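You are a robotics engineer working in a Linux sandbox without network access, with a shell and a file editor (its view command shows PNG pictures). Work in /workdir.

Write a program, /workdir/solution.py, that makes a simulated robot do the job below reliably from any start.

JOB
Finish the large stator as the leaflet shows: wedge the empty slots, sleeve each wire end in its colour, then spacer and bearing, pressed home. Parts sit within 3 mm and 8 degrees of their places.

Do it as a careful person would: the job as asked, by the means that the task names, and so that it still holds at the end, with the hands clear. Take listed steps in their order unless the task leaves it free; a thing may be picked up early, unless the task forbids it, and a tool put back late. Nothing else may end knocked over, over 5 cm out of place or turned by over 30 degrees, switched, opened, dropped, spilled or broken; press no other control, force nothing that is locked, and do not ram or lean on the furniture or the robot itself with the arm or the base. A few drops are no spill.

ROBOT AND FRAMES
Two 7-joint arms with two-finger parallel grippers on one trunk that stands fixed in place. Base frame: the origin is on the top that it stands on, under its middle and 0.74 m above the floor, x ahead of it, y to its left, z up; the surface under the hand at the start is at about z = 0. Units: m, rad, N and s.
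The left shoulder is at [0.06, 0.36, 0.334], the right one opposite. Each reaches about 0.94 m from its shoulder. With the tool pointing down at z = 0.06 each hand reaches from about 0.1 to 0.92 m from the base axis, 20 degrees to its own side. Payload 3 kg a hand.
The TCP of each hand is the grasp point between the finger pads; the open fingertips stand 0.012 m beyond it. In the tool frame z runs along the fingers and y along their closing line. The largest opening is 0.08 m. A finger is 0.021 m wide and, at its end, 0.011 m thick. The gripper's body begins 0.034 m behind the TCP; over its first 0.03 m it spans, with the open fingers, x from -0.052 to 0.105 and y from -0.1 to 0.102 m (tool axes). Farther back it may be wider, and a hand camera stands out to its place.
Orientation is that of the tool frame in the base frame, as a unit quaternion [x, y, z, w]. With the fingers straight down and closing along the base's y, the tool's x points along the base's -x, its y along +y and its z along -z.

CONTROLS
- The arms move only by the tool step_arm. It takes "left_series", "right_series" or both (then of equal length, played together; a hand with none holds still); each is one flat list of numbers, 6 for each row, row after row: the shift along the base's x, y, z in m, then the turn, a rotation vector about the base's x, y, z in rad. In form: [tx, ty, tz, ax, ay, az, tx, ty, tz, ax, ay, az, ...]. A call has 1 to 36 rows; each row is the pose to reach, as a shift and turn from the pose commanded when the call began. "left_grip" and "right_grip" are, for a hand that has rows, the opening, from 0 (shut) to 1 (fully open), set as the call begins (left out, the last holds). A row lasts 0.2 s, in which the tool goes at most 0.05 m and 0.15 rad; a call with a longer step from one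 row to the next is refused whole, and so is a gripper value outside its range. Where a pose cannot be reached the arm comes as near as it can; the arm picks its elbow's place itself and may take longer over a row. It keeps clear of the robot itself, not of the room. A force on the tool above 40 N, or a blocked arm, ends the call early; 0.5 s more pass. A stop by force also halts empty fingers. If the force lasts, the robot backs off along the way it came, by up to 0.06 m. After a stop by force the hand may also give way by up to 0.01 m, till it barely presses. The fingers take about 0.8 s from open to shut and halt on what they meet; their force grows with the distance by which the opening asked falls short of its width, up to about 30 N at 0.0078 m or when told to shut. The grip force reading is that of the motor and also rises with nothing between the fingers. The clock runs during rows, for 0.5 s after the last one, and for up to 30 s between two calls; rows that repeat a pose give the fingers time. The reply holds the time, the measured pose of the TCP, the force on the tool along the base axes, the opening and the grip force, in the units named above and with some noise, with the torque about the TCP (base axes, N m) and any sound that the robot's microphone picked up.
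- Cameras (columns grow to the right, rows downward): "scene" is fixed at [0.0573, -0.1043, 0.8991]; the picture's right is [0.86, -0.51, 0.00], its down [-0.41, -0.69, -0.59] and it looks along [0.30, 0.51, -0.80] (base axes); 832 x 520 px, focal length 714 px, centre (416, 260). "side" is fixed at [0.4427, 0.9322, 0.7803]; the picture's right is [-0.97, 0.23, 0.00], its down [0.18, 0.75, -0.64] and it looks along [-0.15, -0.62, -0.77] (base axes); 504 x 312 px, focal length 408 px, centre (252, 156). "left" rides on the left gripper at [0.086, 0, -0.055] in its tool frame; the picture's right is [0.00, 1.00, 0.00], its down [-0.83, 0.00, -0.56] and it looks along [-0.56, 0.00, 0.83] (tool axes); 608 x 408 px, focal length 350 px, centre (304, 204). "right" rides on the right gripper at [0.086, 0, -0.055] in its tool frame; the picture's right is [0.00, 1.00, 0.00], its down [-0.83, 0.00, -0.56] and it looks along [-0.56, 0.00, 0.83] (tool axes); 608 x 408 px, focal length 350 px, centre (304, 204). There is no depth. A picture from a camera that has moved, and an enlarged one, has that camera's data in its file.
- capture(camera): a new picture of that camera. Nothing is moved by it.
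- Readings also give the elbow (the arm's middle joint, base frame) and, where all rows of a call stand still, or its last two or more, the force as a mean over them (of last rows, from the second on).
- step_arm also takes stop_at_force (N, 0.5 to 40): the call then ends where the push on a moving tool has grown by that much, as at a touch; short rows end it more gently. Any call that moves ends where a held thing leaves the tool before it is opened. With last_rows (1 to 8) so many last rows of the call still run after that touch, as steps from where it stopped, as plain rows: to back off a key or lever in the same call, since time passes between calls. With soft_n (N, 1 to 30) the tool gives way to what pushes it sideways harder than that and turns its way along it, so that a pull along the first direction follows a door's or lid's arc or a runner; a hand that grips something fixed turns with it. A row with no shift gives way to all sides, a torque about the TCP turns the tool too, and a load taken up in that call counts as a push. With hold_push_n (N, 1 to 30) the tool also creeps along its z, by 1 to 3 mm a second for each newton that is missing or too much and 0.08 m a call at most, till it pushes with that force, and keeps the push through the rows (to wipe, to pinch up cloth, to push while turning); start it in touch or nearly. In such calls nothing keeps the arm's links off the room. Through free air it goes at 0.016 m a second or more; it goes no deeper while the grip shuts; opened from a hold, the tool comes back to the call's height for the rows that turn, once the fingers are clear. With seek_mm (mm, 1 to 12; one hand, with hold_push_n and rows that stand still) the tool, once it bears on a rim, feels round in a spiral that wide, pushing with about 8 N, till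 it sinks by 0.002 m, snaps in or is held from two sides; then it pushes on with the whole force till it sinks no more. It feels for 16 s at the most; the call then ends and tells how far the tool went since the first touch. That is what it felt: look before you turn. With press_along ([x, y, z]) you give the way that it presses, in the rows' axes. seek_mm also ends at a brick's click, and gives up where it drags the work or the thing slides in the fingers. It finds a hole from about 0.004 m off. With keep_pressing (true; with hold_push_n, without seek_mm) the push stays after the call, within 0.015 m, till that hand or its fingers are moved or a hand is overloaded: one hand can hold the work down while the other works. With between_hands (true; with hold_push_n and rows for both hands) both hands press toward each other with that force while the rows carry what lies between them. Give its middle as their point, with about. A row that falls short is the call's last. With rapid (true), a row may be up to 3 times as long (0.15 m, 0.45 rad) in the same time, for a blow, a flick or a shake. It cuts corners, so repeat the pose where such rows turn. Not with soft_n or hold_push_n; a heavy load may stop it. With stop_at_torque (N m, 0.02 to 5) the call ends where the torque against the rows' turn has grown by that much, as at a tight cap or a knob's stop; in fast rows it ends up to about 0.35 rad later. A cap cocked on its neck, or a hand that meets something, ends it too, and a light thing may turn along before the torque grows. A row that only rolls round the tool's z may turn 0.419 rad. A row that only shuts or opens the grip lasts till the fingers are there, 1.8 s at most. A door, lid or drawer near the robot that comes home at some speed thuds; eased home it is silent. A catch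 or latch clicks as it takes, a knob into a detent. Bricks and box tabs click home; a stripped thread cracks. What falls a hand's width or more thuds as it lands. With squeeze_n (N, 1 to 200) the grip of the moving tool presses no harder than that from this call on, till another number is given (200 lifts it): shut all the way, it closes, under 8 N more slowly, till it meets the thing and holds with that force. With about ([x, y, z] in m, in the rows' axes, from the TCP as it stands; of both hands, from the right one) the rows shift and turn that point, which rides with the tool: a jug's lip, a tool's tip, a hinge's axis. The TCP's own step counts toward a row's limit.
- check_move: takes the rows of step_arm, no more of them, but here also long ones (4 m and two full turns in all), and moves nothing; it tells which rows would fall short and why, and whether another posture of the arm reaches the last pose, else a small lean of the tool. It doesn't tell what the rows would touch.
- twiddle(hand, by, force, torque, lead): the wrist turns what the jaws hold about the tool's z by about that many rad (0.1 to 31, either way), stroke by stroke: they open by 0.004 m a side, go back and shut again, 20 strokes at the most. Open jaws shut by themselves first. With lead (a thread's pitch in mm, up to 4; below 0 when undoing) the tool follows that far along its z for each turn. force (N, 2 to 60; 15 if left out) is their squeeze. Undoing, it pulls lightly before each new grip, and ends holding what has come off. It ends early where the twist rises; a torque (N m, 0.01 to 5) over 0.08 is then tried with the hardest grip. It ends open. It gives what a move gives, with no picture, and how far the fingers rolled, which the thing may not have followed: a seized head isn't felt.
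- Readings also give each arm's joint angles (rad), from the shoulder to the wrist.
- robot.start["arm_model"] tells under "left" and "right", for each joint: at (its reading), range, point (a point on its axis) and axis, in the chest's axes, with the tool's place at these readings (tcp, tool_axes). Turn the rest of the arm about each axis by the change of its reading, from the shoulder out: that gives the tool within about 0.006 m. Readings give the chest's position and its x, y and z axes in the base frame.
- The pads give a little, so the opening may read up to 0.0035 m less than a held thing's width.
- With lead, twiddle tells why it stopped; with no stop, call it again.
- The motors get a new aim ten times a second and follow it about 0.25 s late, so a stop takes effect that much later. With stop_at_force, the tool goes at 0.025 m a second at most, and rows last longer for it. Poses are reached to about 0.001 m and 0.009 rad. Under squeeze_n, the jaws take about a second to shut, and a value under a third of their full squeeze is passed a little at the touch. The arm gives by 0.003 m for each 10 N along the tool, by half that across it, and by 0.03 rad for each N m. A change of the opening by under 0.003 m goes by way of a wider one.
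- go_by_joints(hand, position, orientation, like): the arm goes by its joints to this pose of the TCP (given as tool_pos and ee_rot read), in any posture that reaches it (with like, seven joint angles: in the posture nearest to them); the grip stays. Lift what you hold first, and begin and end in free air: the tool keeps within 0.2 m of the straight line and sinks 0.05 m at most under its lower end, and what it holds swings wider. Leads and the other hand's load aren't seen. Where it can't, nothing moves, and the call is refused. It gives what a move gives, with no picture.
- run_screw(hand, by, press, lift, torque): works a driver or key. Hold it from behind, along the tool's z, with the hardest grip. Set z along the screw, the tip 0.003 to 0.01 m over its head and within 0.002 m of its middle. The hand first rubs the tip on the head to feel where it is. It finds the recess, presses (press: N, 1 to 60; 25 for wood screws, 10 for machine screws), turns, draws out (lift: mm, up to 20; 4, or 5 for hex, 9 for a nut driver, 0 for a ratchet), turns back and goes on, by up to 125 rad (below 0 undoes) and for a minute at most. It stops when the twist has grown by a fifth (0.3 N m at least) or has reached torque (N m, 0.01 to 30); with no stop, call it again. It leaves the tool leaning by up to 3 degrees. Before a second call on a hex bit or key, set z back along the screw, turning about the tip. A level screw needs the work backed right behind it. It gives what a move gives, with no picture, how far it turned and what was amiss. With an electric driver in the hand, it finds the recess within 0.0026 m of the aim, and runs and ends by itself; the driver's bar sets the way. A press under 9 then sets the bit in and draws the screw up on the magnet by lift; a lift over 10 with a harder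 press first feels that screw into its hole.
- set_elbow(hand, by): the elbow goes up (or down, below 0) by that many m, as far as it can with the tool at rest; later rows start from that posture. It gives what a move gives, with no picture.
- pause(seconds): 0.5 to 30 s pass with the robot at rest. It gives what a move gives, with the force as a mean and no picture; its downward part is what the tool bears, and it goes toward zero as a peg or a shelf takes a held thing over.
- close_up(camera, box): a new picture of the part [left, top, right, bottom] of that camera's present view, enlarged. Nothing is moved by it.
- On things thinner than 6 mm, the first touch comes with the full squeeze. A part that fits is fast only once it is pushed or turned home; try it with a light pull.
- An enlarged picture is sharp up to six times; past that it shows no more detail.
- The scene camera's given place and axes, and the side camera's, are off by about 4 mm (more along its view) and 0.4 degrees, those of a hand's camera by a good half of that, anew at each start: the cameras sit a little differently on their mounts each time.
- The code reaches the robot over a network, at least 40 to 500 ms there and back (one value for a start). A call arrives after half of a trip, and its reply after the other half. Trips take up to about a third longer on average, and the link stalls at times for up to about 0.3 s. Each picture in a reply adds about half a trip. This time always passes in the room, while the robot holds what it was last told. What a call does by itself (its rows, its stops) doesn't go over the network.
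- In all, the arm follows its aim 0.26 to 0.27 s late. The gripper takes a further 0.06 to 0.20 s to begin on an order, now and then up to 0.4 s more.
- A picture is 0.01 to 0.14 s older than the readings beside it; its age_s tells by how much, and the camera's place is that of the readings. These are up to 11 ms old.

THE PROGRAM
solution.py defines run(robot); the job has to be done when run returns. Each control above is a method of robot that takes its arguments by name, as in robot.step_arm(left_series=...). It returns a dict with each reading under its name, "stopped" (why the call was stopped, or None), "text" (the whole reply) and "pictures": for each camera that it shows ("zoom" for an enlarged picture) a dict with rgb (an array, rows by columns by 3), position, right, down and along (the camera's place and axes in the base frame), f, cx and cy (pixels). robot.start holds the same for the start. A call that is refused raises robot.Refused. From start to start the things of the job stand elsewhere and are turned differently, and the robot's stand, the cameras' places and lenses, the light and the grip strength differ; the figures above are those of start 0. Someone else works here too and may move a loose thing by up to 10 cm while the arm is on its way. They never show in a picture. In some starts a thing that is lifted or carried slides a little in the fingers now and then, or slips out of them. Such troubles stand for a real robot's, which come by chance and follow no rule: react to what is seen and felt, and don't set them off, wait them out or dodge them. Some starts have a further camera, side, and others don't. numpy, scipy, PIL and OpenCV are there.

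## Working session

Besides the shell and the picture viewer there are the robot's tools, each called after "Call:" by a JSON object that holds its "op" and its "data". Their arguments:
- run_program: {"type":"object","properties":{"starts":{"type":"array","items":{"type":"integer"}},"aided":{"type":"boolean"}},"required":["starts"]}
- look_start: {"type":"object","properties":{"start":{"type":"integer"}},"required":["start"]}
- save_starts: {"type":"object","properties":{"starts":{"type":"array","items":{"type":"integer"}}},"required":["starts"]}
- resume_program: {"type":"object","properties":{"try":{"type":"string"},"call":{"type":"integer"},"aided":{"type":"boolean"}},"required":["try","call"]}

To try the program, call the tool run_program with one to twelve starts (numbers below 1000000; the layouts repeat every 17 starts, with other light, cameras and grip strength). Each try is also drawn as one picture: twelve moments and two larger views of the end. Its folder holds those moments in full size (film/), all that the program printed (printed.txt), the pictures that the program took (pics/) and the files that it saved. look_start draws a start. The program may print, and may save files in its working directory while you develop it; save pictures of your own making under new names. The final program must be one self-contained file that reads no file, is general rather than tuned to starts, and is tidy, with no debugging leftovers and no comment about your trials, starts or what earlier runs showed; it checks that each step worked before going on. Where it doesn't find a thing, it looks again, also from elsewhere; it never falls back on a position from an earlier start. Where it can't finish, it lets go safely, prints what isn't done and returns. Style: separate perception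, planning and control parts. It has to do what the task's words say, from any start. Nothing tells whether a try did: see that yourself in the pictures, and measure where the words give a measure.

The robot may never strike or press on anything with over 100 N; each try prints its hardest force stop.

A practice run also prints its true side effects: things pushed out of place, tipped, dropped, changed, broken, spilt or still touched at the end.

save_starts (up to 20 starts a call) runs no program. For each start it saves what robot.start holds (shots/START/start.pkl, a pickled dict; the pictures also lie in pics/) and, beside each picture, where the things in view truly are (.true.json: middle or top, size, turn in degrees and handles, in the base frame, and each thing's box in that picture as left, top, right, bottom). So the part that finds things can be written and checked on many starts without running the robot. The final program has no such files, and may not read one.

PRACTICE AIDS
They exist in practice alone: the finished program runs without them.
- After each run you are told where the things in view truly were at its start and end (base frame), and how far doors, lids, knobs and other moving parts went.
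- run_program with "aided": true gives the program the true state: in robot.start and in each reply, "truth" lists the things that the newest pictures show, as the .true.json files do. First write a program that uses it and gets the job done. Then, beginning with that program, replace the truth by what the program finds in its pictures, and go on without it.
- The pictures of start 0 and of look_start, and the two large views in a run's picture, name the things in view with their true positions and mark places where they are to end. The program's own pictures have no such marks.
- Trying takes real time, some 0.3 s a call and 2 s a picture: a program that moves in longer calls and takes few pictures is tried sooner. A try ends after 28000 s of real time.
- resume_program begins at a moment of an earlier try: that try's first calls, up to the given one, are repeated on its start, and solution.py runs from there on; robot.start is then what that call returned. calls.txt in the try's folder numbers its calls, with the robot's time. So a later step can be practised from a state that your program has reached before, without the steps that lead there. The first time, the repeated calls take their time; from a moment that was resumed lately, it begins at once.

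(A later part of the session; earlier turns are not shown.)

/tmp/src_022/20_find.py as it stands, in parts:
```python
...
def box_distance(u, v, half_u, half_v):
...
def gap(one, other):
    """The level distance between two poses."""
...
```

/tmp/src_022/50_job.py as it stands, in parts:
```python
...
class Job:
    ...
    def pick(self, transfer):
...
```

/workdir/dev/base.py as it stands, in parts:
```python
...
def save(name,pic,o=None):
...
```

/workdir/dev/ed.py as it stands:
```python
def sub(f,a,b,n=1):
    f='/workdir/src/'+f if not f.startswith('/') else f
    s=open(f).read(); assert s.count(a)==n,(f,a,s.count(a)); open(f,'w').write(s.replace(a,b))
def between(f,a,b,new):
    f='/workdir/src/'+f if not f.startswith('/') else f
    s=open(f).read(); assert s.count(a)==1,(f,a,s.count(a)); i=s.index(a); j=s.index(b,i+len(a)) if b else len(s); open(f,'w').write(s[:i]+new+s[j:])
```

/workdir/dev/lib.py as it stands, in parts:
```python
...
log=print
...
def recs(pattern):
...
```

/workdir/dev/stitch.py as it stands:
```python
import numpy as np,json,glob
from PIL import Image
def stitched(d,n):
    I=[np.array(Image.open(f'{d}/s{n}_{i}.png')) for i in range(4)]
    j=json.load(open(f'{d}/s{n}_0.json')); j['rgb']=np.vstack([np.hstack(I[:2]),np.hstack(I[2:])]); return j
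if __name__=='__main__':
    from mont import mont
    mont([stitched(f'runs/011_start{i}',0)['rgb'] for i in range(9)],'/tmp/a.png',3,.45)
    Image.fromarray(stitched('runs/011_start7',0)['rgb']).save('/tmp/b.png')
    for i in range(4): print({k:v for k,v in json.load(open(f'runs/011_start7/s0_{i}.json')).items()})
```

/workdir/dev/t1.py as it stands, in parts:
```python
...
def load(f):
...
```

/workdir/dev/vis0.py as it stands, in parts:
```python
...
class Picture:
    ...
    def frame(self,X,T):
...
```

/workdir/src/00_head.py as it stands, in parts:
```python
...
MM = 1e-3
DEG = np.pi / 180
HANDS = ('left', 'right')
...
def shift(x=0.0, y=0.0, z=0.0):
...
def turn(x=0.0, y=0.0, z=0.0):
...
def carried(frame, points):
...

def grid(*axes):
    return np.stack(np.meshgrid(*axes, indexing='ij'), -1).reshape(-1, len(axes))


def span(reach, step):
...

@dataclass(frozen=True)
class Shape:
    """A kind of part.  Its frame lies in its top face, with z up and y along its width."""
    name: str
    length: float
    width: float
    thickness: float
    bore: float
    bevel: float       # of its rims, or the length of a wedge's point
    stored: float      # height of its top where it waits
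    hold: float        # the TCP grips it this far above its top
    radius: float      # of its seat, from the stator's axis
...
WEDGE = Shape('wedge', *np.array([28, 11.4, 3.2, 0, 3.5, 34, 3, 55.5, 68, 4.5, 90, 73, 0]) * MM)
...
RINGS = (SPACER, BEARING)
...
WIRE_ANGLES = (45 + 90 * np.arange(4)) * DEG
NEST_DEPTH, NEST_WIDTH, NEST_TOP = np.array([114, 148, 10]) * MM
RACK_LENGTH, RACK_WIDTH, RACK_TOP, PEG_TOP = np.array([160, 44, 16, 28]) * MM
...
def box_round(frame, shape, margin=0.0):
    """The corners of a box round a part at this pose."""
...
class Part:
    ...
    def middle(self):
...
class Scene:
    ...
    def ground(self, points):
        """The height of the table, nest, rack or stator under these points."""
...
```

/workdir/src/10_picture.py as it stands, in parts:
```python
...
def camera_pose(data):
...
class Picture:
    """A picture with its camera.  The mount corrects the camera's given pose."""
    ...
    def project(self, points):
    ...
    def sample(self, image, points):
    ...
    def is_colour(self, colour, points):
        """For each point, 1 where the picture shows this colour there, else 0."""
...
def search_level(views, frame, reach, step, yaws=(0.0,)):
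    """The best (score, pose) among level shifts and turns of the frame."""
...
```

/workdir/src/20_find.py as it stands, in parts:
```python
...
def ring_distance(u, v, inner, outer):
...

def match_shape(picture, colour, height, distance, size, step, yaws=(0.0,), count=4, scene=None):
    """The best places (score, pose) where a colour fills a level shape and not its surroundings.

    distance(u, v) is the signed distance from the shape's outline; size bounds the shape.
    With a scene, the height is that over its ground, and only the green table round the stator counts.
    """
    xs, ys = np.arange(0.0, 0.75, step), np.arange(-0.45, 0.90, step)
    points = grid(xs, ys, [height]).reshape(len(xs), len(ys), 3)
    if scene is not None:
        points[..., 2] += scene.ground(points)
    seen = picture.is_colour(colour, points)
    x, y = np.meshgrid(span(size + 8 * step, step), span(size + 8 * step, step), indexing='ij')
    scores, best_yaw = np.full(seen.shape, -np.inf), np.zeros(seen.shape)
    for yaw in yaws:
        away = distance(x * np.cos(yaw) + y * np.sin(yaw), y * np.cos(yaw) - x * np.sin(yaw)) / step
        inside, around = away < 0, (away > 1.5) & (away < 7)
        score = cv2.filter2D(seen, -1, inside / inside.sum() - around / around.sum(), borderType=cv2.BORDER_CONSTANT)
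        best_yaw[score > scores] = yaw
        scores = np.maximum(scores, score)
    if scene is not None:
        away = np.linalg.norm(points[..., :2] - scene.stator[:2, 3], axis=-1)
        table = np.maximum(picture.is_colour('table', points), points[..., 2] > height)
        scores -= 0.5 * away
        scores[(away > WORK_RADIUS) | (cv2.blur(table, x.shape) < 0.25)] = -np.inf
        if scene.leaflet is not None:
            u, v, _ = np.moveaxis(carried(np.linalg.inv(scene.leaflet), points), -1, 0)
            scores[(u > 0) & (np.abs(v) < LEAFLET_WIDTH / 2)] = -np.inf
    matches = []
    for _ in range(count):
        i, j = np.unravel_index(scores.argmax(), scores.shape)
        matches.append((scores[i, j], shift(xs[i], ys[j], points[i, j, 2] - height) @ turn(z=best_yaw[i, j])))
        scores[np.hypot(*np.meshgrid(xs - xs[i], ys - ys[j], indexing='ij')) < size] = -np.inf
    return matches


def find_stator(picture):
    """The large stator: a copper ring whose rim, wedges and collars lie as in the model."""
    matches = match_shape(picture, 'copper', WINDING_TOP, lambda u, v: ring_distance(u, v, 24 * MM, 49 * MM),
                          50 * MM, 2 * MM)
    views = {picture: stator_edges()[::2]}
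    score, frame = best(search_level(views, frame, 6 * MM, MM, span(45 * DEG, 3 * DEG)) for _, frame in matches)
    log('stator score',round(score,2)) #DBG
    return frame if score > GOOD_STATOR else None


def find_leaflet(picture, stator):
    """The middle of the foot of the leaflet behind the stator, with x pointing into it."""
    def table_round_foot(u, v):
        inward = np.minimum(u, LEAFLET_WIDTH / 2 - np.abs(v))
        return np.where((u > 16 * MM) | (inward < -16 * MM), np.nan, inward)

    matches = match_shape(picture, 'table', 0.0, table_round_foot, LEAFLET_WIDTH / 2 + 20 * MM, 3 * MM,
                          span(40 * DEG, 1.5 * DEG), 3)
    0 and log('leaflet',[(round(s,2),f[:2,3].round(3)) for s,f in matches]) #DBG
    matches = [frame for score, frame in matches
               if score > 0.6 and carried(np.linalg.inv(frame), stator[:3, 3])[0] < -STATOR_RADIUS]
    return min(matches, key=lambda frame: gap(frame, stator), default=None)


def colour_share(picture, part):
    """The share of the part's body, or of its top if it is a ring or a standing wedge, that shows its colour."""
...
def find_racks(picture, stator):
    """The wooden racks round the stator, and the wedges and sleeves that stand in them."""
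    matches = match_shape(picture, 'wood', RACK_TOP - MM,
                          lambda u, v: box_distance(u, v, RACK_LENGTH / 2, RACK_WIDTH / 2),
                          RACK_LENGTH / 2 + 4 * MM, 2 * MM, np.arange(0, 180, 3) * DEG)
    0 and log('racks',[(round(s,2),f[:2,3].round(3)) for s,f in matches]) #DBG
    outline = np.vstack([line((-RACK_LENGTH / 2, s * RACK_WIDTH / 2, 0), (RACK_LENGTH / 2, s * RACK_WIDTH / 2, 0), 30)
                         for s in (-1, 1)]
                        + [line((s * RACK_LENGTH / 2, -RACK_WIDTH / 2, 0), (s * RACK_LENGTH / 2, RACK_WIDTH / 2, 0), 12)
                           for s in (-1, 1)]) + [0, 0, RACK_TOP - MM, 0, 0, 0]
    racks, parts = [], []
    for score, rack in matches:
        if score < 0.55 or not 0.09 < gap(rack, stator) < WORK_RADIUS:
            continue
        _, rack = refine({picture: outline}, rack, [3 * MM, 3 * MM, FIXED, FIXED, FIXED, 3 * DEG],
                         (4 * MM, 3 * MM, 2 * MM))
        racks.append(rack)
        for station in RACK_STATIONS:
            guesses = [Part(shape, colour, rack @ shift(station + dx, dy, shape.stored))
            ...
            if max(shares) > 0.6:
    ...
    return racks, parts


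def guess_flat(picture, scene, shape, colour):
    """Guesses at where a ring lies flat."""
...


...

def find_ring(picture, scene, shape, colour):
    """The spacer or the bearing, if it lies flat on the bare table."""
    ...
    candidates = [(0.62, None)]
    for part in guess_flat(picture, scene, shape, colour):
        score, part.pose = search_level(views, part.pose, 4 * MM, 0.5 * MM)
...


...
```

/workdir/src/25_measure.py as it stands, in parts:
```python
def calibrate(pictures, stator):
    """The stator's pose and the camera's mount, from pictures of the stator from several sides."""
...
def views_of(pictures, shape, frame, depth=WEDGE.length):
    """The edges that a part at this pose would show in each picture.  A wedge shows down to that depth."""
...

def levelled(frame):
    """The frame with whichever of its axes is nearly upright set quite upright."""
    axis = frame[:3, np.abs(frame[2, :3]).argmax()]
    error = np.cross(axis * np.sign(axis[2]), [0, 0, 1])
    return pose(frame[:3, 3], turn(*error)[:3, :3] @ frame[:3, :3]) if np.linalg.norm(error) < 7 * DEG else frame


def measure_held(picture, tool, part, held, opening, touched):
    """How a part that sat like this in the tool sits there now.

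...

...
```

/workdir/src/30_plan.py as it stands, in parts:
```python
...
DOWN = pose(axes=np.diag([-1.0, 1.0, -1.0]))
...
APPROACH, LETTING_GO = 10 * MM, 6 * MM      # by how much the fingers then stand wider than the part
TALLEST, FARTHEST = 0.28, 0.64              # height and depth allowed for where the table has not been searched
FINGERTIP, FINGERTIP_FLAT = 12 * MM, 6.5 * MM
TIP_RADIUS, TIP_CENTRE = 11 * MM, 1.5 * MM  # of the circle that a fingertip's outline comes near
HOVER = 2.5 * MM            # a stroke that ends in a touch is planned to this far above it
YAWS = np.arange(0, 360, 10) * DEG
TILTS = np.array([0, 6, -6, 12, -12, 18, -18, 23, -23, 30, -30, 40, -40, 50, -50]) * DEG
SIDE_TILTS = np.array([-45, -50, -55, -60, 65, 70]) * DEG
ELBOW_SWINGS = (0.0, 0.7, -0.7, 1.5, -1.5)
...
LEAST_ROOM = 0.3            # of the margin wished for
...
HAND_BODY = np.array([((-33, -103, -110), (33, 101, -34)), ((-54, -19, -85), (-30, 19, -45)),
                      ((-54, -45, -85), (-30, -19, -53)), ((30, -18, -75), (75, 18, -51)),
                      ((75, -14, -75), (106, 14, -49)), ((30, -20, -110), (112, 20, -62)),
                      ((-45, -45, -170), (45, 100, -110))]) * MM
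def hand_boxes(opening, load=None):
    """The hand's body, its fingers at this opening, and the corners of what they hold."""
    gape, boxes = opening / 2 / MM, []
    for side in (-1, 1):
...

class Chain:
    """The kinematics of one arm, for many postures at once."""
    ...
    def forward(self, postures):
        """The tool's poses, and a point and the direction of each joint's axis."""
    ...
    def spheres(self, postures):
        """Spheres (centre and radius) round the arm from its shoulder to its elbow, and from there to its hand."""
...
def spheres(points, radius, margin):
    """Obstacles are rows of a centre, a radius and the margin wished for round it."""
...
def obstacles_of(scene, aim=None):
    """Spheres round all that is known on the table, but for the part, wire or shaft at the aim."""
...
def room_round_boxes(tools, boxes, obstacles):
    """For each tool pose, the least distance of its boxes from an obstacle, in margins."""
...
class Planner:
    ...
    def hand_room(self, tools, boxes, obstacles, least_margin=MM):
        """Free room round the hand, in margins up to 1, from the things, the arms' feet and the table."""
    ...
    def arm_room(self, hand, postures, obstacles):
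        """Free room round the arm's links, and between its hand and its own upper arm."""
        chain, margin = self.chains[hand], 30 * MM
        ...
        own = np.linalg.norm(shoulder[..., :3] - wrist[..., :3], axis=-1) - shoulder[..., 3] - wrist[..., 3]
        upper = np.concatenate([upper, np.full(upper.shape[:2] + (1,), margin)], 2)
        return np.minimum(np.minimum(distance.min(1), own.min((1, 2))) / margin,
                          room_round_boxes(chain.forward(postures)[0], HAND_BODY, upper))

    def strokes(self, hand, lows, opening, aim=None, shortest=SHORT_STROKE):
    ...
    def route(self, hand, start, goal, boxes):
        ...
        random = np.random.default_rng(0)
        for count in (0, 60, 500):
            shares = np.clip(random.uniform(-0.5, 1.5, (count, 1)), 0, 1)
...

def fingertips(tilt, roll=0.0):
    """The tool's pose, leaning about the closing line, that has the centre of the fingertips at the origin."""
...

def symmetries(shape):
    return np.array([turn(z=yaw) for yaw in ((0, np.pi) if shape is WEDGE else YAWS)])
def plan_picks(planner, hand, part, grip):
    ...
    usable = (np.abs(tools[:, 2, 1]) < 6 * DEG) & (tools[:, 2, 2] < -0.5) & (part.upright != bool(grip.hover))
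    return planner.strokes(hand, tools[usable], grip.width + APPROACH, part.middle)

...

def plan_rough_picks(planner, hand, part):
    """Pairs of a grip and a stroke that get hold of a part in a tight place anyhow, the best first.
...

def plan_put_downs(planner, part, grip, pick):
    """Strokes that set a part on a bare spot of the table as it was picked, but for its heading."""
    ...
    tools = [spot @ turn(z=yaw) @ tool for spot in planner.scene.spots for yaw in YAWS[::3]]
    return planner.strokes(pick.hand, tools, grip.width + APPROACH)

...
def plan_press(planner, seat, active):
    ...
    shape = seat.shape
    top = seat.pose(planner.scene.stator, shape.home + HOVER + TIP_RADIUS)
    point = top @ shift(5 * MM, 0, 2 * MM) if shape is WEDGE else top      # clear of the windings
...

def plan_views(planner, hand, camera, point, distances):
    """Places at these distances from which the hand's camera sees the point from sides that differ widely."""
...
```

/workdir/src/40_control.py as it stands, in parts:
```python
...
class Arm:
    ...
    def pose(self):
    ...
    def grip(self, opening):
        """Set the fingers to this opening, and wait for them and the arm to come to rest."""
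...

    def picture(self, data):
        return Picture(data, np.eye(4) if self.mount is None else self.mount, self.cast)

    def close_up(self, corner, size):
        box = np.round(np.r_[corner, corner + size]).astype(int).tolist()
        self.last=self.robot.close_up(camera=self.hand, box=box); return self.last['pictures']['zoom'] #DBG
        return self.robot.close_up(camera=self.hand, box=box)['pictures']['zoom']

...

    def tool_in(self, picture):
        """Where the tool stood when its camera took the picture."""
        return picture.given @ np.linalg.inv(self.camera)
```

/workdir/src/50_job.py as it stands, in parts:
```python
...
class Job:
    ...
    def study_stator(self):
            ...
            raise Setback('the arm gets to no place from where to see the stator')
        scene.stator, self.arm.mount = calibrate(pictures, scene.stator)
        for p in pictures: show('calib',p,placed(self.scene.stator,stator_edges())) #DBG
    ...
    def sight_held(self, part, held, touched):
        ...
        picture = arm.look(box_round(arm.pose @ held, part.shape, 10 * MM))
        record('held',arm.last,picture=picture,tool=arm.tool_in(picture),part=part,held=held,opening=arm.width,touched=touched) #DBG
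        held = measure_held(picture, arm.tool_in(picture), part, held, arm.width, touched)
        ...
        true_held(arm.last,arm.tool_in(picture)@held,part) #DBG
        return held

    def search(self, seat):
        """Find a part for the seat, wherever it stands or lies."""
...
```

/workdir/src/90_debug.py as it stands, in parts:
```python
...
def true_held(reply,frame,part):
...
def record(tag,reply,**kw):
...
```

```bash
cd /workdir
cat > /tmp/e1.py <<'EOF'
exec(open('/workdir/dev/ed.py').read())
# H
sub('00_head.py',"np.array([114, 148, 10]) * MM","np.array([114, 148, 6.5]) * MM")
sub('00_head.py','''def grid(*axes):''','''def squared(frame, direction):
    """The frame turned about its origin so that the nearest of its axes lies along the direction."""
    cosines = direction @ frame[:3, :3]
    nearest = np.abs(cosines).argmax()
    correction = Rotation.align_vectors([direction], [frame[:3, nearest] * np.sign(cosines[nearest])])[0]
    return pose(frame[:3, 3], correction.as_matrix() @ frame[:3, :3])


def grid(*axes):''')
between('25_measure.py','def levelled(frame):','def measure_held','''def levelled(frame):
    """The frame set quite level, if it nearly is."""
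    return squared(frame, np.array([0, 0, 1])) if np.abs(frame[2, :3]).max() > np.cos(7 * DEG) else frame


''')
# A
between('40_control.py','    def picture(self, data):','    def close_up','''    def picture(self, data):
        """A picture from the hand's camera.  Its place is reckoned from the tool's reading, so that the two agree."""
        position = self.pose[:3, 3] + camera_pose(data)[:3, :3] @ self.camera[:3, :3].T @ self.camera[:3, 3]
        p=Picture(dict(data, position=position), np.eye(4) if self.mount is None else self.mount, self.cast); p.raw=camera_pose(data); return p #DBG
        return Picture(dict(data, position=position), np.eye(4) if self.mount is None else self.mount, self.cast)

''')
between('40_control.py','\n    def tool_in(self, picture):',None,'\n\n')
between('50_job.py',"        record('held',","        return held\n\n    def search",'''        record('held',arm.last,picture=picture,tool=arm.pose,part=part,held=held,opening=arm.width,touched=touched) #DBG
        held = measure_held(picture, arm.pose, part, held, arm.width, touched)
        log('    pose-aim',((arm.pose-arm.aim)[:3,3]*1e3).round(2),'stator',(self.scene.stator[:3,3]*1e3).round(1)) #DBG
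        true_held(arm.last,arm.pose@held,part) #DBG
''')
sub('50_job.py',"        scene.stator, self.arm.mount = calibrate(","        record('calib',self.arm.last,pictures=pictures,scene=scene,hand=self.arm.hand) #DBG\n        scene.stator, self.arm.mount = calibrate(")
# B
sub('30_plan.py','''FINGERTIP, FINGERTIP_FLAT = 12 * MM, 6.5 * MM
TIP_RADIUS, TIP_CENTRE = 11 * MM, 1.5 * MM  # of the circle that a fingertip's outline comes near
''','''FINGERTIP, FINGER_WIDTH = 12 * MM, 21 * MM
''')
sub('30_plan.py',"SIDE_TILTS = np.array([-45, -50, -55, -60, 65, 70]) * DEG","LYING_TILTS = np.array([45, 40, 35, 30, -30, -25, -20]) * DEG")
between('30_plan.py','    gape, boxes = opening','class Chain','''    half, gape, boxes = FINGER_WIDTH / 2, opening / 2, []
    for side in (-1, 1):
        for thick, back, front in ((11 * MM, -8 * MM, FINGERTIP), (27 * MM, -40 * MM, -8 * MM)):
            ys = sorted((side * gape, side * (gape + thick)))
            boxes.append(((-half, ys[0], back), (half, ys[1], front)))
    if load is not None:
        boxes.append((load.min(0), load.max(0)))
    return np.concatenate([HAND_BODY, boxes])


''')
between('30_plan.py','@dataclass\nclass Grip:','@dataclass\nclass Transfer','''@dataclass
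class Grip:
    """How the tool holds a part."""
    held: np.ndarray      # the part's pose in the tool frame
    width: float
    opening: float        # of the fingers on their way to it
    hover: float          # over zero where the fingertips go down till they touch the ground
    cost: float


''')
between('30_plan.py','def fingertips(','def symmetries','''def on_corner(tilt, roll=0.0):
    """The tool's pose, leaning about the closing line, that has the fingertips' lowest edge at the origin."""
    return turn(y=tilt) @ turn(x=roll) @ DOWN @ shift(np.copysign(FINGER_WIDTH / 2, tilt), 0, -FINGERTIP)


def fingertips(tilt, height, roll=0.0):
    """That pose, shifted so that the pads' middle at this height is over the origin."""
    aside = min(FINGER_WIDTH / 2, height / np.tan(max(2 * abs(tilt), 1e-6)))
    return shift(np.copysign(1, tilt) * aside) @ on_corner(tilt, roll)


def grips(shape):
    """The grips on a part's top end from which it can be fitted: from above, and from the side for one that lies."""
    sides = [(shape.width, turn())] + [(shape.thickness, turn(z=np.pi / 2))] * (shape is WEDGE)
    result = []
    for tilt in TILTS:
        tool = shift(z=shape.hold - FINGERTIP + on_corner(tilt)[2, 3]) @ turn(y=tilt) @ DOWN
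        result += [Grip(np.linalg.inv(side @ tool), width, width + APPROACH, 0.0, 3 * abs(tilt)) for width, side in sides]
    for tilt in LYING_TILTS:      # the hand leans over the top end, and the pads cover 7 mm of it
        side, height = np.sign(tilt), shape.thickness / 2
        beyond = min(height / np.tan(abs(tilt)), FINGER_WIDTH * np.cos(tilt))
        lying = shift(side * (7 * MM - beyond), 0, height) @ turn(y=side * np.pi / 2)
        result.append(Grip(np.linalg.inv(on_corner(tilt)) @ lying, shape.width, shape.width + APPROACH, HOVER,
                           1 + 3 * (np.pi / 2 - abs(tilt))))
    return result


''')
sub('30_plan.py',"tools[usable], grip.width + APPROACH, part.middle)","tools[usable], grip.opening, part.middle)")
between('30_plan.py','def plan_rough_picks','def plan_put_downs','''def breed_grips(planner, hand, part, axis, width, skew):
    """Pairs of a grip and a stroke that close along this axis of a part, give or take the skew.

    The yaw, tilt and roll of the tool, and where it grips, are drawn by chance and bred for free room.
    """
    shape, random = part.shape, np.random.default_rng(len(planner.failed))
    corners, opening = box_round(part.pose, shape), width + APPROACH * (1 if skew < 15 * DEG or shape in RINGS else 2)
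    bottom = max(corners[:, 2].min(), planner.scene.ground(part.middle[:3, 3]) - 2 * MM)
    spare = max(corners[:, 2].max() - bottom - WEDGE.thickness, 0)
    hover = HOVER * (spare < 5 * MM)
    base = shift(*part.middle[:2, 3], bottom + HOVER) @ turn(z=np.arctan2(-axis[0], axis[1]))
    limits = np.array([skew, 58 * DEG, min(spare / 0.05, 10 * DEG), min(np.ptp(corners @ base[:3, 0]) / 2 - 2 * MM, 10 * MM),
                       max(spare - 5 * MM, 0), 1])
    obstacles = obstacles_of(planner.scene, part.middle)
    if shape not in RINGS:
        radius = shape.thickness / 2
        body = grid([0.0], [radius - shape.width / 2, shape.width / 2 - radius], span(shape.length / 2 - radius, 2 * MM))
        obstacles = np.vstack([obstacles, spheres(carried(shift(z=hover) @ part.middle, body), radius, 5 * MM)])

    def tools_for(draws):
        return np.array([base @ shift(along, 0, abs(lift) + abs(roll) * (opening / 2 + 11 * MM))
                         @ turn(z=yaw + np.pi * (half > 0)) @ fingertips(tilt, 3 * MM, roll)
                         for yaw, tilt, roll, along, lift, half in draws * limits])

    draws = random.uniform(-1, 1, (1200, 6))
    for _ in range(4):
        room = planner.hand_room(tools_for(draws), hand_boxes(opening), obstacles)
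        order = np.argsort(-np.minimum(room, 0.7), kind='stable')[:200]
        fit = draws[order[room[order] > LEAST_ROOM]]
        draws = np.vstack([draws[order], np.clip(np.repeat(draws[order[:80]], 8, 0) + random.normal(0, 0.12, (640, 6)), -1, 1)])
    return [(Grip(np.linalg.inv(shift(z=-hover) @ stroke.low) @ part.pose, width, opening, hover,
                  np.abs(fit[stroke.index, :5]) @ [shape not in RINGS, 1.5, 1, 1, 1] + (width == shape.length)), stroke)
            for stroke in planner.strokes(hand, tools_for(fit), opening, part.middle)]


def plan_rough_picks(planner, hand, part):
    """Pairs of a grip and a stroke that get hold of a part in a tight place anyhow, the best first."""
    shape, pairs = part.shape, []
    sides = [(axis, width) for axis, width in zip(part.pose[:3, :3].T, (shape.thickness, shape.width, shape.length))
             if abs(axis[2]) < 0.6]
    for skew in (45 * DEG,) if shape is not WEDGE and part.upright else (12 * DEG, 40 * DEG):
        for axis, width in sides if not pairs else []:
            pairs += breed_grips(planner, hand, part, axis, width, min(skew, 20 * DEG) if width == shape.length else skew)
    return sorted(pairs, key=lambda pair: pair[0].cost + pair[1].cost)


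''')
sub('30_plan.py',"planner.strokes(pick.hand, tools, grip.width + APPROACH)","planner.strokes(pick.hand, tools, grip.opening)")
between('30_plan.py','    top = seat.pose(planner.scene.stator, shape.home + HOVER + TIP_RADIUS)','def plan_views','''    top, tilts = seat.pose(planner.scene.stator, shape.home + HOVER), np.repeat(TILTS[:11], len(symmetries(shape)))
    tools = [top @ shift(5 * MM * (shape is WEDGE and tilt == 0)) @ symmetry @ fingertips(tilt, 0.4 * MM)      # off the windings
             for tilt in TILTS[:11] for symmetry in symmetries(shape)]
    for hand in sorted(HANDS, key=lambda hand: hand != active):
        strokes = planner.strokes(hand, tools, shape.straddle, top)
        if strokes:
            return min(strokes, key=lambda stroke: stroke.cost + 4 * abs(tilts[stroke.index]))
    return None


''')
# I, J
sub('30_plan.py',"for count in (0, 60, 500):","for count in (100, 500):")
sub('30_plan.py','''        """Free room round the arm's links, and between its hand and its own upper arm."""''','''        """Free room round the arm's links, and between its hand and its own upper arm or the other arm."""''')
sub('30_plan.py','''        upper = np.concatenate([upper, np.full(upper.shape[:2] + (1,), margin)], 2)
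        return np.minimum(np.minimum(distance.min(1), own.min((1, 2))) / margin,
                          room_round_boxes(chain.forward(postures)[0], HAND_BODY, upper))
''','''        arms = np.concatenate([upper, np.tile(self.idle_arm[hand] + [0, 0, 0, 15 * MM], (len(upper), 1, 1))], 1)
        arms = np.concatenate([arms, np.full(arms.shape[:2] + (1,), margin)], 2)
        return np.minimum(np.minimum(distance.min(1), own.min((1, 2))) / margin,
                          room_round_boxes(chain.forward(postures)[0], HAND_BODY, arms))
''')
EOF
python3 /tmp/e1.py && python3 -c "import scipy; print(scipy.__version__)" && (python3 dev/t_plan.py 0 1 3 5 7 8 > /tmp/p1.txt 2>&1 &) ; (python3 dev/t_plan.py 12 15 6 10 4 2 > /tmp/p2.txt 2>&1); sleep 5; cat /tmp/p1.txt /tmp/p2.txt
```

```text
1.16.1
0 [180, 0, 270, 90] S1111 whi:L18 3.0 11 whi:L0 0.4 11 whi:L12t 1.8 11 whi:L12 1.9 11 bla:L0 1.1 11 red:L12 1.9 11 yel:L12 1.9 11 blu:L0 1.2 11 bra:L18 1.5 11 pl18 0.2 ste:L12 1.5 11 pl18 0.2 52s
1 [180, 0, 270, 90] S1111 whi:L18 2.7 11 whi:L18t 2.1 11 whi:L18t 2.6 11 whi:L40 3.2 11 bla:L0 0.5 11 red:L6 1.4 11 yel:L12 1.5 11 blu:L0 0.7 11 bra:L12 1.8 11 pl0 1.2 ste:L40 3.2 11 pl12 0.3 51s
3 [0, 180, 90, 270] S1111 park2 whi:R0t 4.0 11 whi:R6t 1.2 11 whi:R30 2.2 12 RELwhi:R46t 3.3 12 whi:R-0 0.8 11 bla:R0 0.3 11 red:R0 1.1 22 yel:R0 0.8 11 blu:R0 1.0 22 bra:R0 0.6 11 pr0 0.0 ste:R0 0.1 11 pr0 0.0 48s
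5 [0, 180, 90, 270] S1111 whi:L0 1.3 11 whi:L18t 1.9 11 whi:L18t 1.8 11 whi:L30 2.7 11 bla:L0 0.3 11 red:L0 1.3 11 yel:L0 0.5 11 blu:L0 0.2 11 bra:L0 0.3 11 pl0 0.2 ste:L0 0.3 11 pl0 0.2 42s
7 [90, 0, 180, 270] S1111 park2 whi:R6 3.7 11 whi:R-6t 1.6 22 whi:R12 2.1 12s whi:R23 3.6 22s bla:R0 1.5 22 red:R6 1.3 22 yel:R0 0.1 11 blu:R0 0.9 22 RELbra:R-31 6.2 11 bra:R0 0.2 11 pr0 0.0 ste:R0 0.4 11 pr0 0.0 60s
8 [0, 180, 90, 270] S1111 whi:L18t 2.4 11 whi:L18t 3.1 11 whi:L18t 3.1 11 whi:L18t 3.0 11 bla:L0 0.2 11 red:L0 1.2 11 yel:L0 0.4 11 blu:L0 0.1 11 bra:L0 0.3 11 pl0 0.2 ste:L0 0.3 11 pl0 0.2 41s
12 [180, 0, 270, 90] S1111 whi:L18 2.4 11 whi:L12 1.6 11 whi:L18t 2.3 11 whi:L30 2.8 11 bla:L12 1.9 11 red:L18 2.2 11 yel:L12 1.8 11 blu:L23 2.4 11 RELbra:L6 3.4 11 bra:L6 1.0 11 pl0 1.2 ste:L12 4.8 22s pl12 0.2 85s
15 [0, 180, 90, 270] S1111 whi:L23 2.9 11 park3 whi:R0t 4.1 11 whi:R0 1.3 11s whi:R0t 0.6 12 yel:R0 0.6 11 blu:R0 0.1 11 RELbra:R13 1.9 11 bra:R-0 0.1 11 pr0 0.0 ste:R0 0.2 11 pr0 0.0 61s
6 [0, 180, 90, 270] S1111 whi:L18t 1.7 11 whi:L18t 2.1 11 whi:L18t 2.3 11 park2 whi:R0 2.9 11 bla:R0 0.8 11 red:R0 0.1 11 yel:R6 1.5 11 blu:R0 0.1 11 bra:R6 0.5 11 pr0 0.0 ste:R0 0.1 11 pr0 0.0 47s
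10 [0, 180, 90, 270] S1111 whi:L0 0.8 11 whi:L12 1.6 11 whi:L12t 1.9 11 whi:L23 2.4 11 bla:L0 0.2 11 red:L0 1.2 11 yel:L0 0.4 11 blu:L0 0.1 11 park2 bra:R-12 3.6 11 pr0 0.0 ste:R0 0.1 11 pr0 0.0 42s
4 [180, 0, 270, 90] S1111 whi:L18 3.3 11 whi:L18 1.9 11 whi:L18t 1.9 11 whi:L18t 1.7 11 bla:L40 3.4 11 park1 red:R-12 5.8 11 yel:R0 0.3 22 blu:R-6 3.2 22 park1 bra:L12 4.1 11 pl18 0.2 ste:L6 1.4 11 pl18 0.2 46s
2 [180, 0, 270, 90] S1111 whi:L18 3.1 11 whi:L6 1.3 11 whi:L18t 1.7 11 whi:L30 2.3 11 bla:L0 1.1 11 red:L12 1.9 11 yel:L12 1.9 11 blu:L0 1.2 11 bra:L6 1.5 11 pl18 0.2 ste:L12 1.4 11 pl18 0.2 42s
```

```bash
cd /workdir; cat > /tmp/e2.py <<'EOF'
exec(open('/workdir/dev/ed.py').read())
# D
sub('20_find.py','''def match_shape(picture, colour, height, distance, size, step, yaws=(0.0,), count=4, scene=None):
    """The best places (score, pose) where a colour fills a level shape and not its surroundings.

    distance(u, v) is the signed distance from the shape's outline; size bounds the shape.
    With a scene, the height is that over its ground, and only the green table round the stator counts.
    """
    xs, ys = np.arange(0.0, 0.75, step), np.arange(-0.45, 0.90, step)
    points = grid(xs, ys, [height]).reshape(len(xs), len(ys), 3)
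    if scene is not None:
        points[..., 2] += scene.ground(points)
    seen = picture.is_colour(colour, points)
''','''def match_shape(picture, colour, heights, distance, size, step, yaws=(0.0,), count=4, scene=None):
    """The best places (score, pose) where a colour fills a level shape at these heights, and not its surroundings.

    distance(u, v) is the signed distance from the shape's outline; size bounds the shape.
    With a scene, the heights are those over its ground, and only the green table round the stator counts.
    """
    xs, ys = np.arange(0.0, 0.75, step), np.arange(-0.45, 0.90, step)
    points = grid(xs, ys, [0.0]).reshape(len(xs), len(ys), 3)
    if scene is not None:
        points[..., 2] = scene.ground(points)
    seen = np.min([picture.is_colour(colour, points + [0, 0, height]) for height in heights], 0)
''')
sub('20_find.py',"points[..., 2] > height)","points[..., 2] > 0)")
sub('20_find.py',"shift(xs[i], ys[j], points[i, j, 2] - height) @","pose(points[i, j]) @")
sub('20_find.py',"'copper', WINDING_TOP, lambda","'copper', [WINDING_TOP], lambda")
sub('20_find.py',"'table', 0.0, table_round_foot","'table', [0.0], table_round_foot")
sub('20_find.py',"'wood', RACK_TOP - MM,","'wood', [RACK_TOP - MM],")
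between('20_find.py','def guess_flat(','def find_ring','''def guess_upright(picture, scene, shape, colour):
    """Guesses (score, part) at where a part stands on end."""
    def outline(u, v):
        if shape in RINGS:
            return ring_distance(u, v, shape.bore / 2 + 0.5 * MM, shape.width / 2 - 0.5 * MM)
        return box_distance(u, v, shape.thickness / 2, shape.width / 2)

    heights = shape.length * np.array([1.0] if shape in RINGS else [0.15, 0.85])
    yaws = np.arange(0, 180, 30) * DEG if shape is WEDGE else (0.0,)
    matches = match_shape(picture, colour, heights, outline, max(shape.width / 2, 10 * MM), MM, yaws, 8, scene)
    return [(score, Part(shape, colour, frame @ shift(z=shape.length))) for score, frame in matches
            if score > 0.2 and gap(frame, scene.stator) > STATOR_RADIUS]


def guess_lying(picture, scene, shape, colour):
    """Guesses (score, part) at where a part lies on its side."""
    matches = match_shape(picture, colour, [shape.thickness / 2],
                          lambda u, v: box_distance(u, v, shape.length / 2, shape.width / 2),
                          max(shape.length, shape.width) / 2 + 2 * MM, MM, np.arange(0, 180, 10) * DEG, 6, scene)
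    on_its_side = shift(shape.length / 2, 0, shape.thickness / 2) @ turn(y=np.pi / 2)
    return [(score, Part(shape, colour, frame @ on_its_side)) for score, frame in matches
            if score > 0.2 and gap(frame, scene.stator) > 8 * MM]


''')
sub('20_find.py',"    for part in guess_flat(picture, scene, shape, colour):","    for _, part in guess_upright(picture, scene, shape, colour):")
EOF
python3 /tmp/e2.py; cat > dev/t_guess.py <<'EOF'
exec(open('/workdir/dev/lib.py').read())
log=lambda *a:None
for name,r in recs(sys.argv[1]):
    seat,scene,p=r['seat'],r['scene'],r['picture']
    T=[t for t in r['truth'] if (seat.shape.name in t['name'] and 'rack' not in t['name'] and (seat.shape is not SLEEVE or seat.colour in t['name'])) and np.hypot(*(np.array(t['centre'][:2])-scene.stator[:2,3]))>.058]
    t0=time.time()
    G=sorted(guess_lying(p,scene,seat.shape,seat.colour)+guess_upright(p,scene,seat.shape,seat.colour),key=lambda g:-g[0])
    def d(g): return min([np.linalg.norm(g.middle[:2,3]-t['centre'][:2])*1e3 for t in T],default=999)
    print(name,seat.colour,[(t['centre'],t.get('tilt')) for t in T],' '.join('%s%.2f%s'%('U' if g.upright else 'L',s,'*%.0f'%d(g) if d(g)<15 else '') for s,g in G),'%.1fs'%(time.time()-t0))
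EOF
python3 dev/t_guess.py '02[89]*/r*_search' | cut -c1-230
```

```text
028_start3/r032_search white [([0.311, 0.369, 0.014], 0)] U0.88 U0.87*2 U0.85 U0.85 U0.82 U0.81 L0.76 L0.74 L0.71 L0.71 L0.71 L0.71 5.7s
028_start3/r050_search white [([0.311, 0.369, 0.014], 0)] U0.87*2 U0.86 U0.84 U0.81 L0.75 L0.74 L0.72 L0.72 L0.72 L0.71 3.7s
028_start3/r067_search white [([0.311, 0.369, 0.014], 0)] U0.88 U0.87*2 U0.86 U0.80 L0.75 L0.73 L0.72 L0.72 L0.72 L0.72 3.7s
028_start3/r084_search white [([0.311, 0.369, 0.014], 0)] U0.89 U0.87*1 U0.86 U0.82 U0.81 L0.73 L0.73 L0.72 L0.71 L0.71 L0.70 3.7s
028_start3/r102_search white [([0.311, 0.369, 0.014], 0)] U0.87*2 U0.87 U0.86 U0.83 L0.74 L0.73 L0.72 L0.72 L0.72 L0.72 3.7s
028_start3/r119_search white [([0.311, 0.369, 0.014], 0)] U0.87*1 U0.85 U0.84 U0.81 L0.76 L0.74 L0.72 L0.72 L0.72 L0.71 3.8s
028_start3/r137_search white [([0.311, 0.369, 0.014], 0)] U0.91 U0.88 U0.88*1 U0.83 L0.74 L0.73 L0.73 L0.73 L0.72 L0.72 3.7s
029_start17/r033_search white [([0.414, 0.456, 0.002], 90)] L0.92*1 U0.83 U0.82 U0.82 L0.75 L0.70 L0.70 L0.70 L0.70 3.6s
029_start17/r052_search white [([0.311, 0.62, 0.002], 90)] L0.87*1 U0.81 U0.79 L0.76 L0.73 L0.71 L0.71 L0.69 3.6s
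029_start17/r070_search white [([0.311, 0.62, 0.002], 90)] L0.87*2 U0.84 U0.82 L0.75 L0.73 L0.70 L0.69 L0.69 3.6s
029_start17/r088_search white [([0.311, 0.62, 0.002], 90)] L0.87*2 U0.83 U0.81 U0.80 L0.75 L0.72 L0.70 L0.68 L0.67 3.7s
029_start17/r106_search white [([0.311, 0.62, 0.002], 90)] L0.87*1 U0.84 U0.81 U0.80 L0.73 L0.73 L0.71 L0.70 L0.68 3.7s
029_start17/r124_search white [([0.311, 0.62, 0.002], 90)] L0.87*2 U0.82 U0.80 L0.75 L0.73 L0.71 L0.71 L0.70 3.7s
029_start17/r148_search white [([0.33, 0.298, 0.008], 90)] U0.84 U0.84 U0.83 U0.83 L0.78*1 L0.76 L0.71 L0.71 L0.69 L0.66 3.6s
029_start17/r165_search white [([0.33, 0.298, 0.008], 90)] U0.83 U0.82 U0.79 L0.78*2 L0.75 L0.72 L0.70 L0.69 L0.68 3.6s
029_start17/r182_search white [([0.33, 0.298, 0.008], 90)] U0.82 U0.81 L0.80*3 L0.74 L0.73 L0.70 L0.70 L0.68 3.7s
029_start17/r199_search white [([0.33, 0.298, 0.008], 90)] U0.81 U0.81 L0.79*1 L0.74 L0.73 L0.70 L0.69 L0.69 3.6s
029_start17/r216_search white [([0.33, 0.298, 0.008], 90)] U0.84 U0.81 L0.79*2 L0.75 L0.74 L0.71 L0.70 L0.69 3.5s
029_start17/r233_search white [([0.33, 0.298, 0.008], 90)] U0.82 U0.82 L0.77*1 L0.75 L0.73 L0.71 L0.70 L0.69 3.5s
029_start17/r250_search white [([0.33, 0.298, 0.008], 90)] U0.81 U0.81 L0.79*2 L0.73 L0.72 L0.70 L0.70 L0.69 3.6s
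029_start17/r267_search white [([0.33, 0.298, 0.008], 90)] U0.83 U0.82 U0.81 L0.79*1 L0.74 L0.70 L0.70 L0.70 L0.69 3.7s
029_start17/r284_search white [([0.33, 0.298, 0.008], 90)] U0.84 U0.81 U0.80 L0.77*1 L0.75 L0.74 L0.71 L0.70 L0.68 4.1s
029_start17/r316_search black [([0.423, 0.262, 0.016], 0)] U0.90 L0.79 U0.72 L0.71 L0.71 L0.69 U0.68 L0.66 U0.66 L0.66*11 U0.64*1 3.3s
029_start17/r332_search black [([0.423, 0.262, 0.016], 0)] L0.86 U0.82*1 L0.80 L0.79 L0.78 L0.74 U0.73 L0.72*10 U0.70 U0.69 U0.65 3.3s
029_start17/r342_search black [([0.423, 0.262, 0.016], 0)] L0.71 U0.67 L0.66 U0.63 L0.62 U0.61 L0.58 U0.58 U0.58 L0.56*2 U0.54 L0.53 U0.53 3.2s
029_start24/r048_search white [([0.354, -0.126, 0.002], 90)] L0.85*2 U0.82 U0.81 U0.80 L0.76 L0.73 L0.73 L0.73 L0.72 3.7s
029_start24/r065_search white [([0.354, -0.126, 0.002], 90)] L0.85*0 U0.84 U0.82 U0.81 L0.79 L0.72 L0.72 L0.72 L0.71 4.0s
029_start24/r082_search white [([0.354, -0.126, 0.002], 90)] U0.85 L0.85*1 U0.80 U0.80 L0.73 L0.72 L0.72 L0.72 L0.71 4.1s
029_start24/r098_search white [([0.354, -0.126, 0.002], 90)] U0.85 L0.85*0 U0.82 L0.79 L0.72 L0.72 L0.72 L0.72 3.6s
029_start24/r115_search white [([0.354, -0.126, 0.002], 90)] L0.85*2 U0.82 U0.81 L0.74 L0.73 L0.72 L0.72 L0.71 3.7s
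029_start24/r131_search white [([0.354, -0.126, 0.002], 90)] L0.85*2 U0.83 U0.80 U0.80 L0.72 L0.72 L0.72 L0.71 L0.71 4.0s
029_start24/r147_search white [([0.354, -0.126, 0.002], 90)] L0.85*1 U0.84 U0.81 U0.81 L0.72 L0.72 L0.72 L0.72 L0.71 4.1s
029_start24/r164_search white [([0.354, -0.126, 0.002], 90)] L0.85*1 U0.83 U0.80 L0.77 L0.73 L0.72 L0.72 L0.71 4.5s
029_start24/r188_search black [([0.201, 0.051, 0.016], 0)] L0.83 L0.74 U0.73 U0.72 L0.68 L0.65 U0.63 L0.63 U0.55 L0.54 3.7s
029_start24/r204_search black [([0.201, 0.051, 0.016], 0)] L0.57 L0.53 L0.49 L0.43 U0.43 L0.39 L0.39 U0.38 U0.32 3.6s
029_start24/r211_search black [([0.201, 0.051, 0.016], 0)] L0.67 L0.60 U0.56 L0.55 U0.52 L0.51 U0.50 L0.48 L0.47 3.4s
029_start24/r221_search black [([0.201, 0.051, 0.016], 0)] U0.80 L0.61 L0.60 U0.59 U0.57 L0.51 L0.51 L0.48 L0.47 4.8s
029_start24/r237_search black [([0.201, 0.051, 0.016], 0)] L0.80 U0.76 U0.71 L0.66 L0.64 L0.62 L0.62 L0.54 U0.52 4.0s
029_start24/r250_search black [([0.201, 0.051, 0.016], 0)] L0.58 L0.53 L0.46 L0.44 U0.41 L0.40 L0.36 U0.27 3.6s
029_start24/r257_search black [([0.201, 0.051, 0.016], 0)] L0.74 U0.73 L0.62 L0.58 U0.58 L0.57 L0.54 L0.53 3.2s
029_start24/r267_search black [([0.201, 0.051, 0.016], 0)] U0.73 U0.64 L0.62 L0.60 U0.58 U0.57 L0.51 L0.48 L0.48 L0.48 3.3s
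029_start24/r275_search black [([0.201, 0.051, 0.016], 0)] L0.78 U0.76 U0.66 L0.65 L0.61 L0.61 L0.59 L0.54 U0.53 3.3s
029_start24/r291_search black [([0.201, 0.051, 0.016], 0)] L0.58 L0.53 L0.44 U0.43 L0.42 L0.42 U0.41 L0.37 3.8s
029_start24/r298_search black [([0.201, 0.051, 0.016], 0)] L0.62 L0.60 L0.54 L0.51 L0.50 U0.50 L0.44 U0.44 3.7s
029_start24/r305_search black [([0.201, 0.051, 0.016], 0)] U0.80 U0.73 L0.63 L0.60 U0.59 U0.57 U0.57 L0.57 L0.52 L0.50 L0.49 3.4s
029_start24/r329_search red [([0.285, 0.067, 0.003], 90)] L0.83*2 L0.35 L0.32 L0.28 L0.25 3.6s
029_start24/r345_search red [([0.285, 0.067, 0.003], 90)] L0.82*1 L0.37 L0.33 L0.30 L0.24 3.6s
029_start24/r363_search red [([0.31, -0.03, 0.003], 90)] L0.74*0 L0.34 L0.32 U0.30*12 L0.24 L0.22 4.6s
029_start24/r380_search red [([0.31, -0.03, 0.003], 90)] L0.67*1 L0.37 L0.35 U0.27*3 L0.25 U0.20*13 4.2s
```

```bash
cd /workdir; cat > dev/t_rack.py <<'EOF'
exec(open('/workdir/dev/lib.py').read())
log=lambda *a:None
import itertools
for name,r in itertools.islice(recs(sys.argv[1]),0,None,int(sys.argv[2])):
    scene,p=r['scene'],r['picture']
    racks,parts=find_racks(p,scene.stator); s=''
    for part in parts:
        T=[t for t in r['truth'] if (part.shape.name in t['name'] and 'rack' not in t['name']) and np.linalg.norm(part.middle[:2,3]-t['centre'][:2])<.006]
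        sc,f=search_level(views_of([p],part.shape,part.pose,18*MM),part.pose,2*MM,.5*MM)
        s+=' %s%s %.2f/%.2f'%('' if T else '!!',part.colour[:3],sc,colour_share(p,part))
    print(name,s)
EOF
python3 dev/t_rack.py '02[89]*/r*_survey' 3
```

```text
028_start3/r006_survey  whi 0.70/1.00 whi 0.74/1.00 whi 0.74/1.00 whi 0.71/1.00 yel 0.77/1.00 bla 0.75/1.00 red 0.77/1.00 blu 0.78/1.00
028_start3/r083_survey  yel 0.80/1.00 !!bla 0.76/1.00 !!red 0.78/1.00 !!blu 0.75/1.00
028_start3/r136_survey  yel 0.78/1.00 bla 0.76/1.00 red 0.79/1.00 blu 0.78/1.00
029_start17/r014_survey  yel 0.74/1.00 bla 0.82/1.00 red 0.62/1.00 blu 0.81/1.00 whi 0.70/1.00 !!whi 0.73/1.00 whi 0.74/1.00
029_start17/r069_survey  yel 0.77/1.00 bla 0.81/1.00 red 0.77/1.00 blu 0.70/1.00
029_start17/r123_survey  yel 0.73/1.00 bla 0.80/1.00 red 0.74/1.00 blu 0.74/1.00
029_start17/r181_survey  yel 0.76/1.00 bla 0.81/1.00 red 0.71/1.00 blu 0.71/1.00
029_start17/r232_survey  yel 0.76/1.00 bla 0.82/1.00 red 0.72/1.00 blu 0.79/1.00
029_start17/r283_survey  yel 0.76/1.00 bla 0.82/1.00 red 0.72/1.00 blu 0.74/1.00
029_start17/r315_survey  yel 0.74/1.00 red 0.74/1.00 blu 0.68/1.00
029_start24/r029_survey  whi 0.62/1.00 whi 0.63/1.00 yel 0.79/1.00 bla 0.77/1.00 red 0.79/1.00 blu 0.78/1.00
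029_start24/r081_survey  yel 0.79/1.00 bla 0.76/1.00 red 0.78/1.00 blu 0.77/1.00
029_start24/r130_survey  yel 0.80/1.00 bla 0.76/1.00 red 0.79/1.00 blu 0.77/1.00
029_start24/r179_survey  yel 0.79/1.00 bla 0.76/1.00 red 0.78/1.00 blu 0.77/1.00
029_start24/r274_survey  yel 0.80/1.00 red 0.79/1.00 blu 0.79/1.00
029_start24/r344_survey  yel 0.79/1.00 blu 0.79/1.00
```

```bash
cd /workdir; cat > /tmp/v.py <<'EOF'
exec(open('/workdir/dev/lib.py').read())
log=lambda *a:None
ims=[]
for name,r in recs('029_start24/r[12]*_search'):
    if r['seat'].colour!='black' or len(ims)>=4: continue
    p=r['picture']; u=p.project(np.array([.201,.051,.016])).astype(int); print(name,u,p.camera[:3,3],p.brightness,p.cast)
    im=np.clip(p.rgb,0,255).astype(np.uint8); im=np.pad(im,((300,300),(300,300),(0,0)))
    c=im[u[1]+300-70:u[1]+300+70,u[0]+300-70:u[0]+300+70]
    if c.shape[:2]==(140,140): ims.append(cv2.resize(c,None,fx=2.5,fy=2.5,interpolation=cv2.INTER_CUBIC))
    P=np.array([[.201,.051,z] for z in np.arange(0,.034,.004)])
    print(p.sample(p.rgb,P).round(), p.is_colour('black',P))
Image.fromarray(np.hstack(ims)).save('/tmp/a.png')
for name,r in recs('029*/r*_search'):
    scene,p=r['scene'],r['picture']
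    if r['seat'].colour!='black': continue
    racks,parts=find_racks(p,scene.stator); s=''
    for part in parts:
        sc,f=search_level(views_of([p],part.shape,part.pose,18*MM),part.pose,2*MM,.5*MM)
        s+=' %s %.2f/%.2f'%(part.colour[:3],sc,colour_share(p,part))
    print(name,s)
EOF
python3 /tmp/v.py 2>&1 | tr -s ' ' | tr '\n' ' ' | sed 's/029_/\n029_/g' | cut -c1-420
```

```text
029_start24/r188_search [341 161] [0.385 0.251 0.548] 118.10191 [-0.094 0.126] [[11. 16. 16.]  [13. 18. 18.]  [15. 18. 18.]  [15. 19. 19.]  [15. 20. 19.]  [17. 20. 21.]  [31. 36. 37.]  [13. 18. 18.]  [16. 20. 21.]] [0. 1. 1. 1. 1. 1. 1. 0. 1.] 
029_start24/r204_search [-97 102] [0.385 0.481 0.448] 108.913055 [-0.076 0.128] [[0. 0. 0.]  [0. 0. 0.]  [0. 0. 0.]  [0. 0. 0.]  [0. 0. 0.]  [0. 0. 0.]  [0. 0. 0.]  [0. 0. 0.]  [0. 0. 0.]] [0. 0. 0. 0. 0. 0. 0. 0. 0.] 
029_start24/r211_search [602 101] [0.385 0.051 0.447] 107.36015 [-0.095 0.123] [[10. 14. 14.]  [12. 17. 16.]  [14. 18. 17.]  [15. 20. 19.]  [15. 20. 20.]  [16. 21. 20.]  [30. 34. 35.]  [13. 17. 18.]  [10. 13. 14.]] [0. 0. 1. 1. 0. 1. 1. 1. 0.] 
029_start24/r221_search [230 275] [0.281 0.281 0.447] 119.997345 [-0.099 0.124] [[12. 16. 16.]  [14. 17. 18.]  [16. 19. 19.]  [16. 21. 21.]  [18. 21. 21.]  [18. 22. 22.]  [20. 23. 25.]  [19. 24. 25.]  [ 8. 12. 13.]] [1. 1. 1. 1. 1. 1. 1. 1. 0.] 
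029_start17/r316_search yel 0.75/1.00 red 0.68/1.00 blu 0.80/1.00 
029_start17/r332_search yel 0.81/1.00 red 0.83/1.00 blu 0.83/1.00 
029_start17/r342_search yel 0.68/1.00 red 0.80/1.00 blu 0.83/1.00 red 0.81/0.67 blu 0.30/1.00 bla 0.20/0.95 
029_start24/r188_search yel 0.80/1.00 red 0.79/1.00 blu 0.77/1.00 
029_start24/r204_search  
029_start24/r211_search yel 0.85/1.00 
029_start24/r221_search yel 0.86/1.00 red 0.84/1.00 blu 0.82/1.00 
029_start24/r237_search yel 0.78/1.00 red 0.78/1.00 blu 0.77/1.00 
029_start24/r250_search  
029_start24/r257_search yel 0.83/1.00 
029_start24/r267_search yel 0.86/1.00 red 0.84/1.00 blu 0.83/1.00 
029_start24/r275_search yel 0.79/1.00 red 0.78/1.00 blu 0.80/1.00 
029_start24/r291_search  
029_start24/r298_search yel 0.85/1.00 
029_start24/r305_search yel 0.86/1.00 red 0.84/1.00 blu 0.83/1.00 
```

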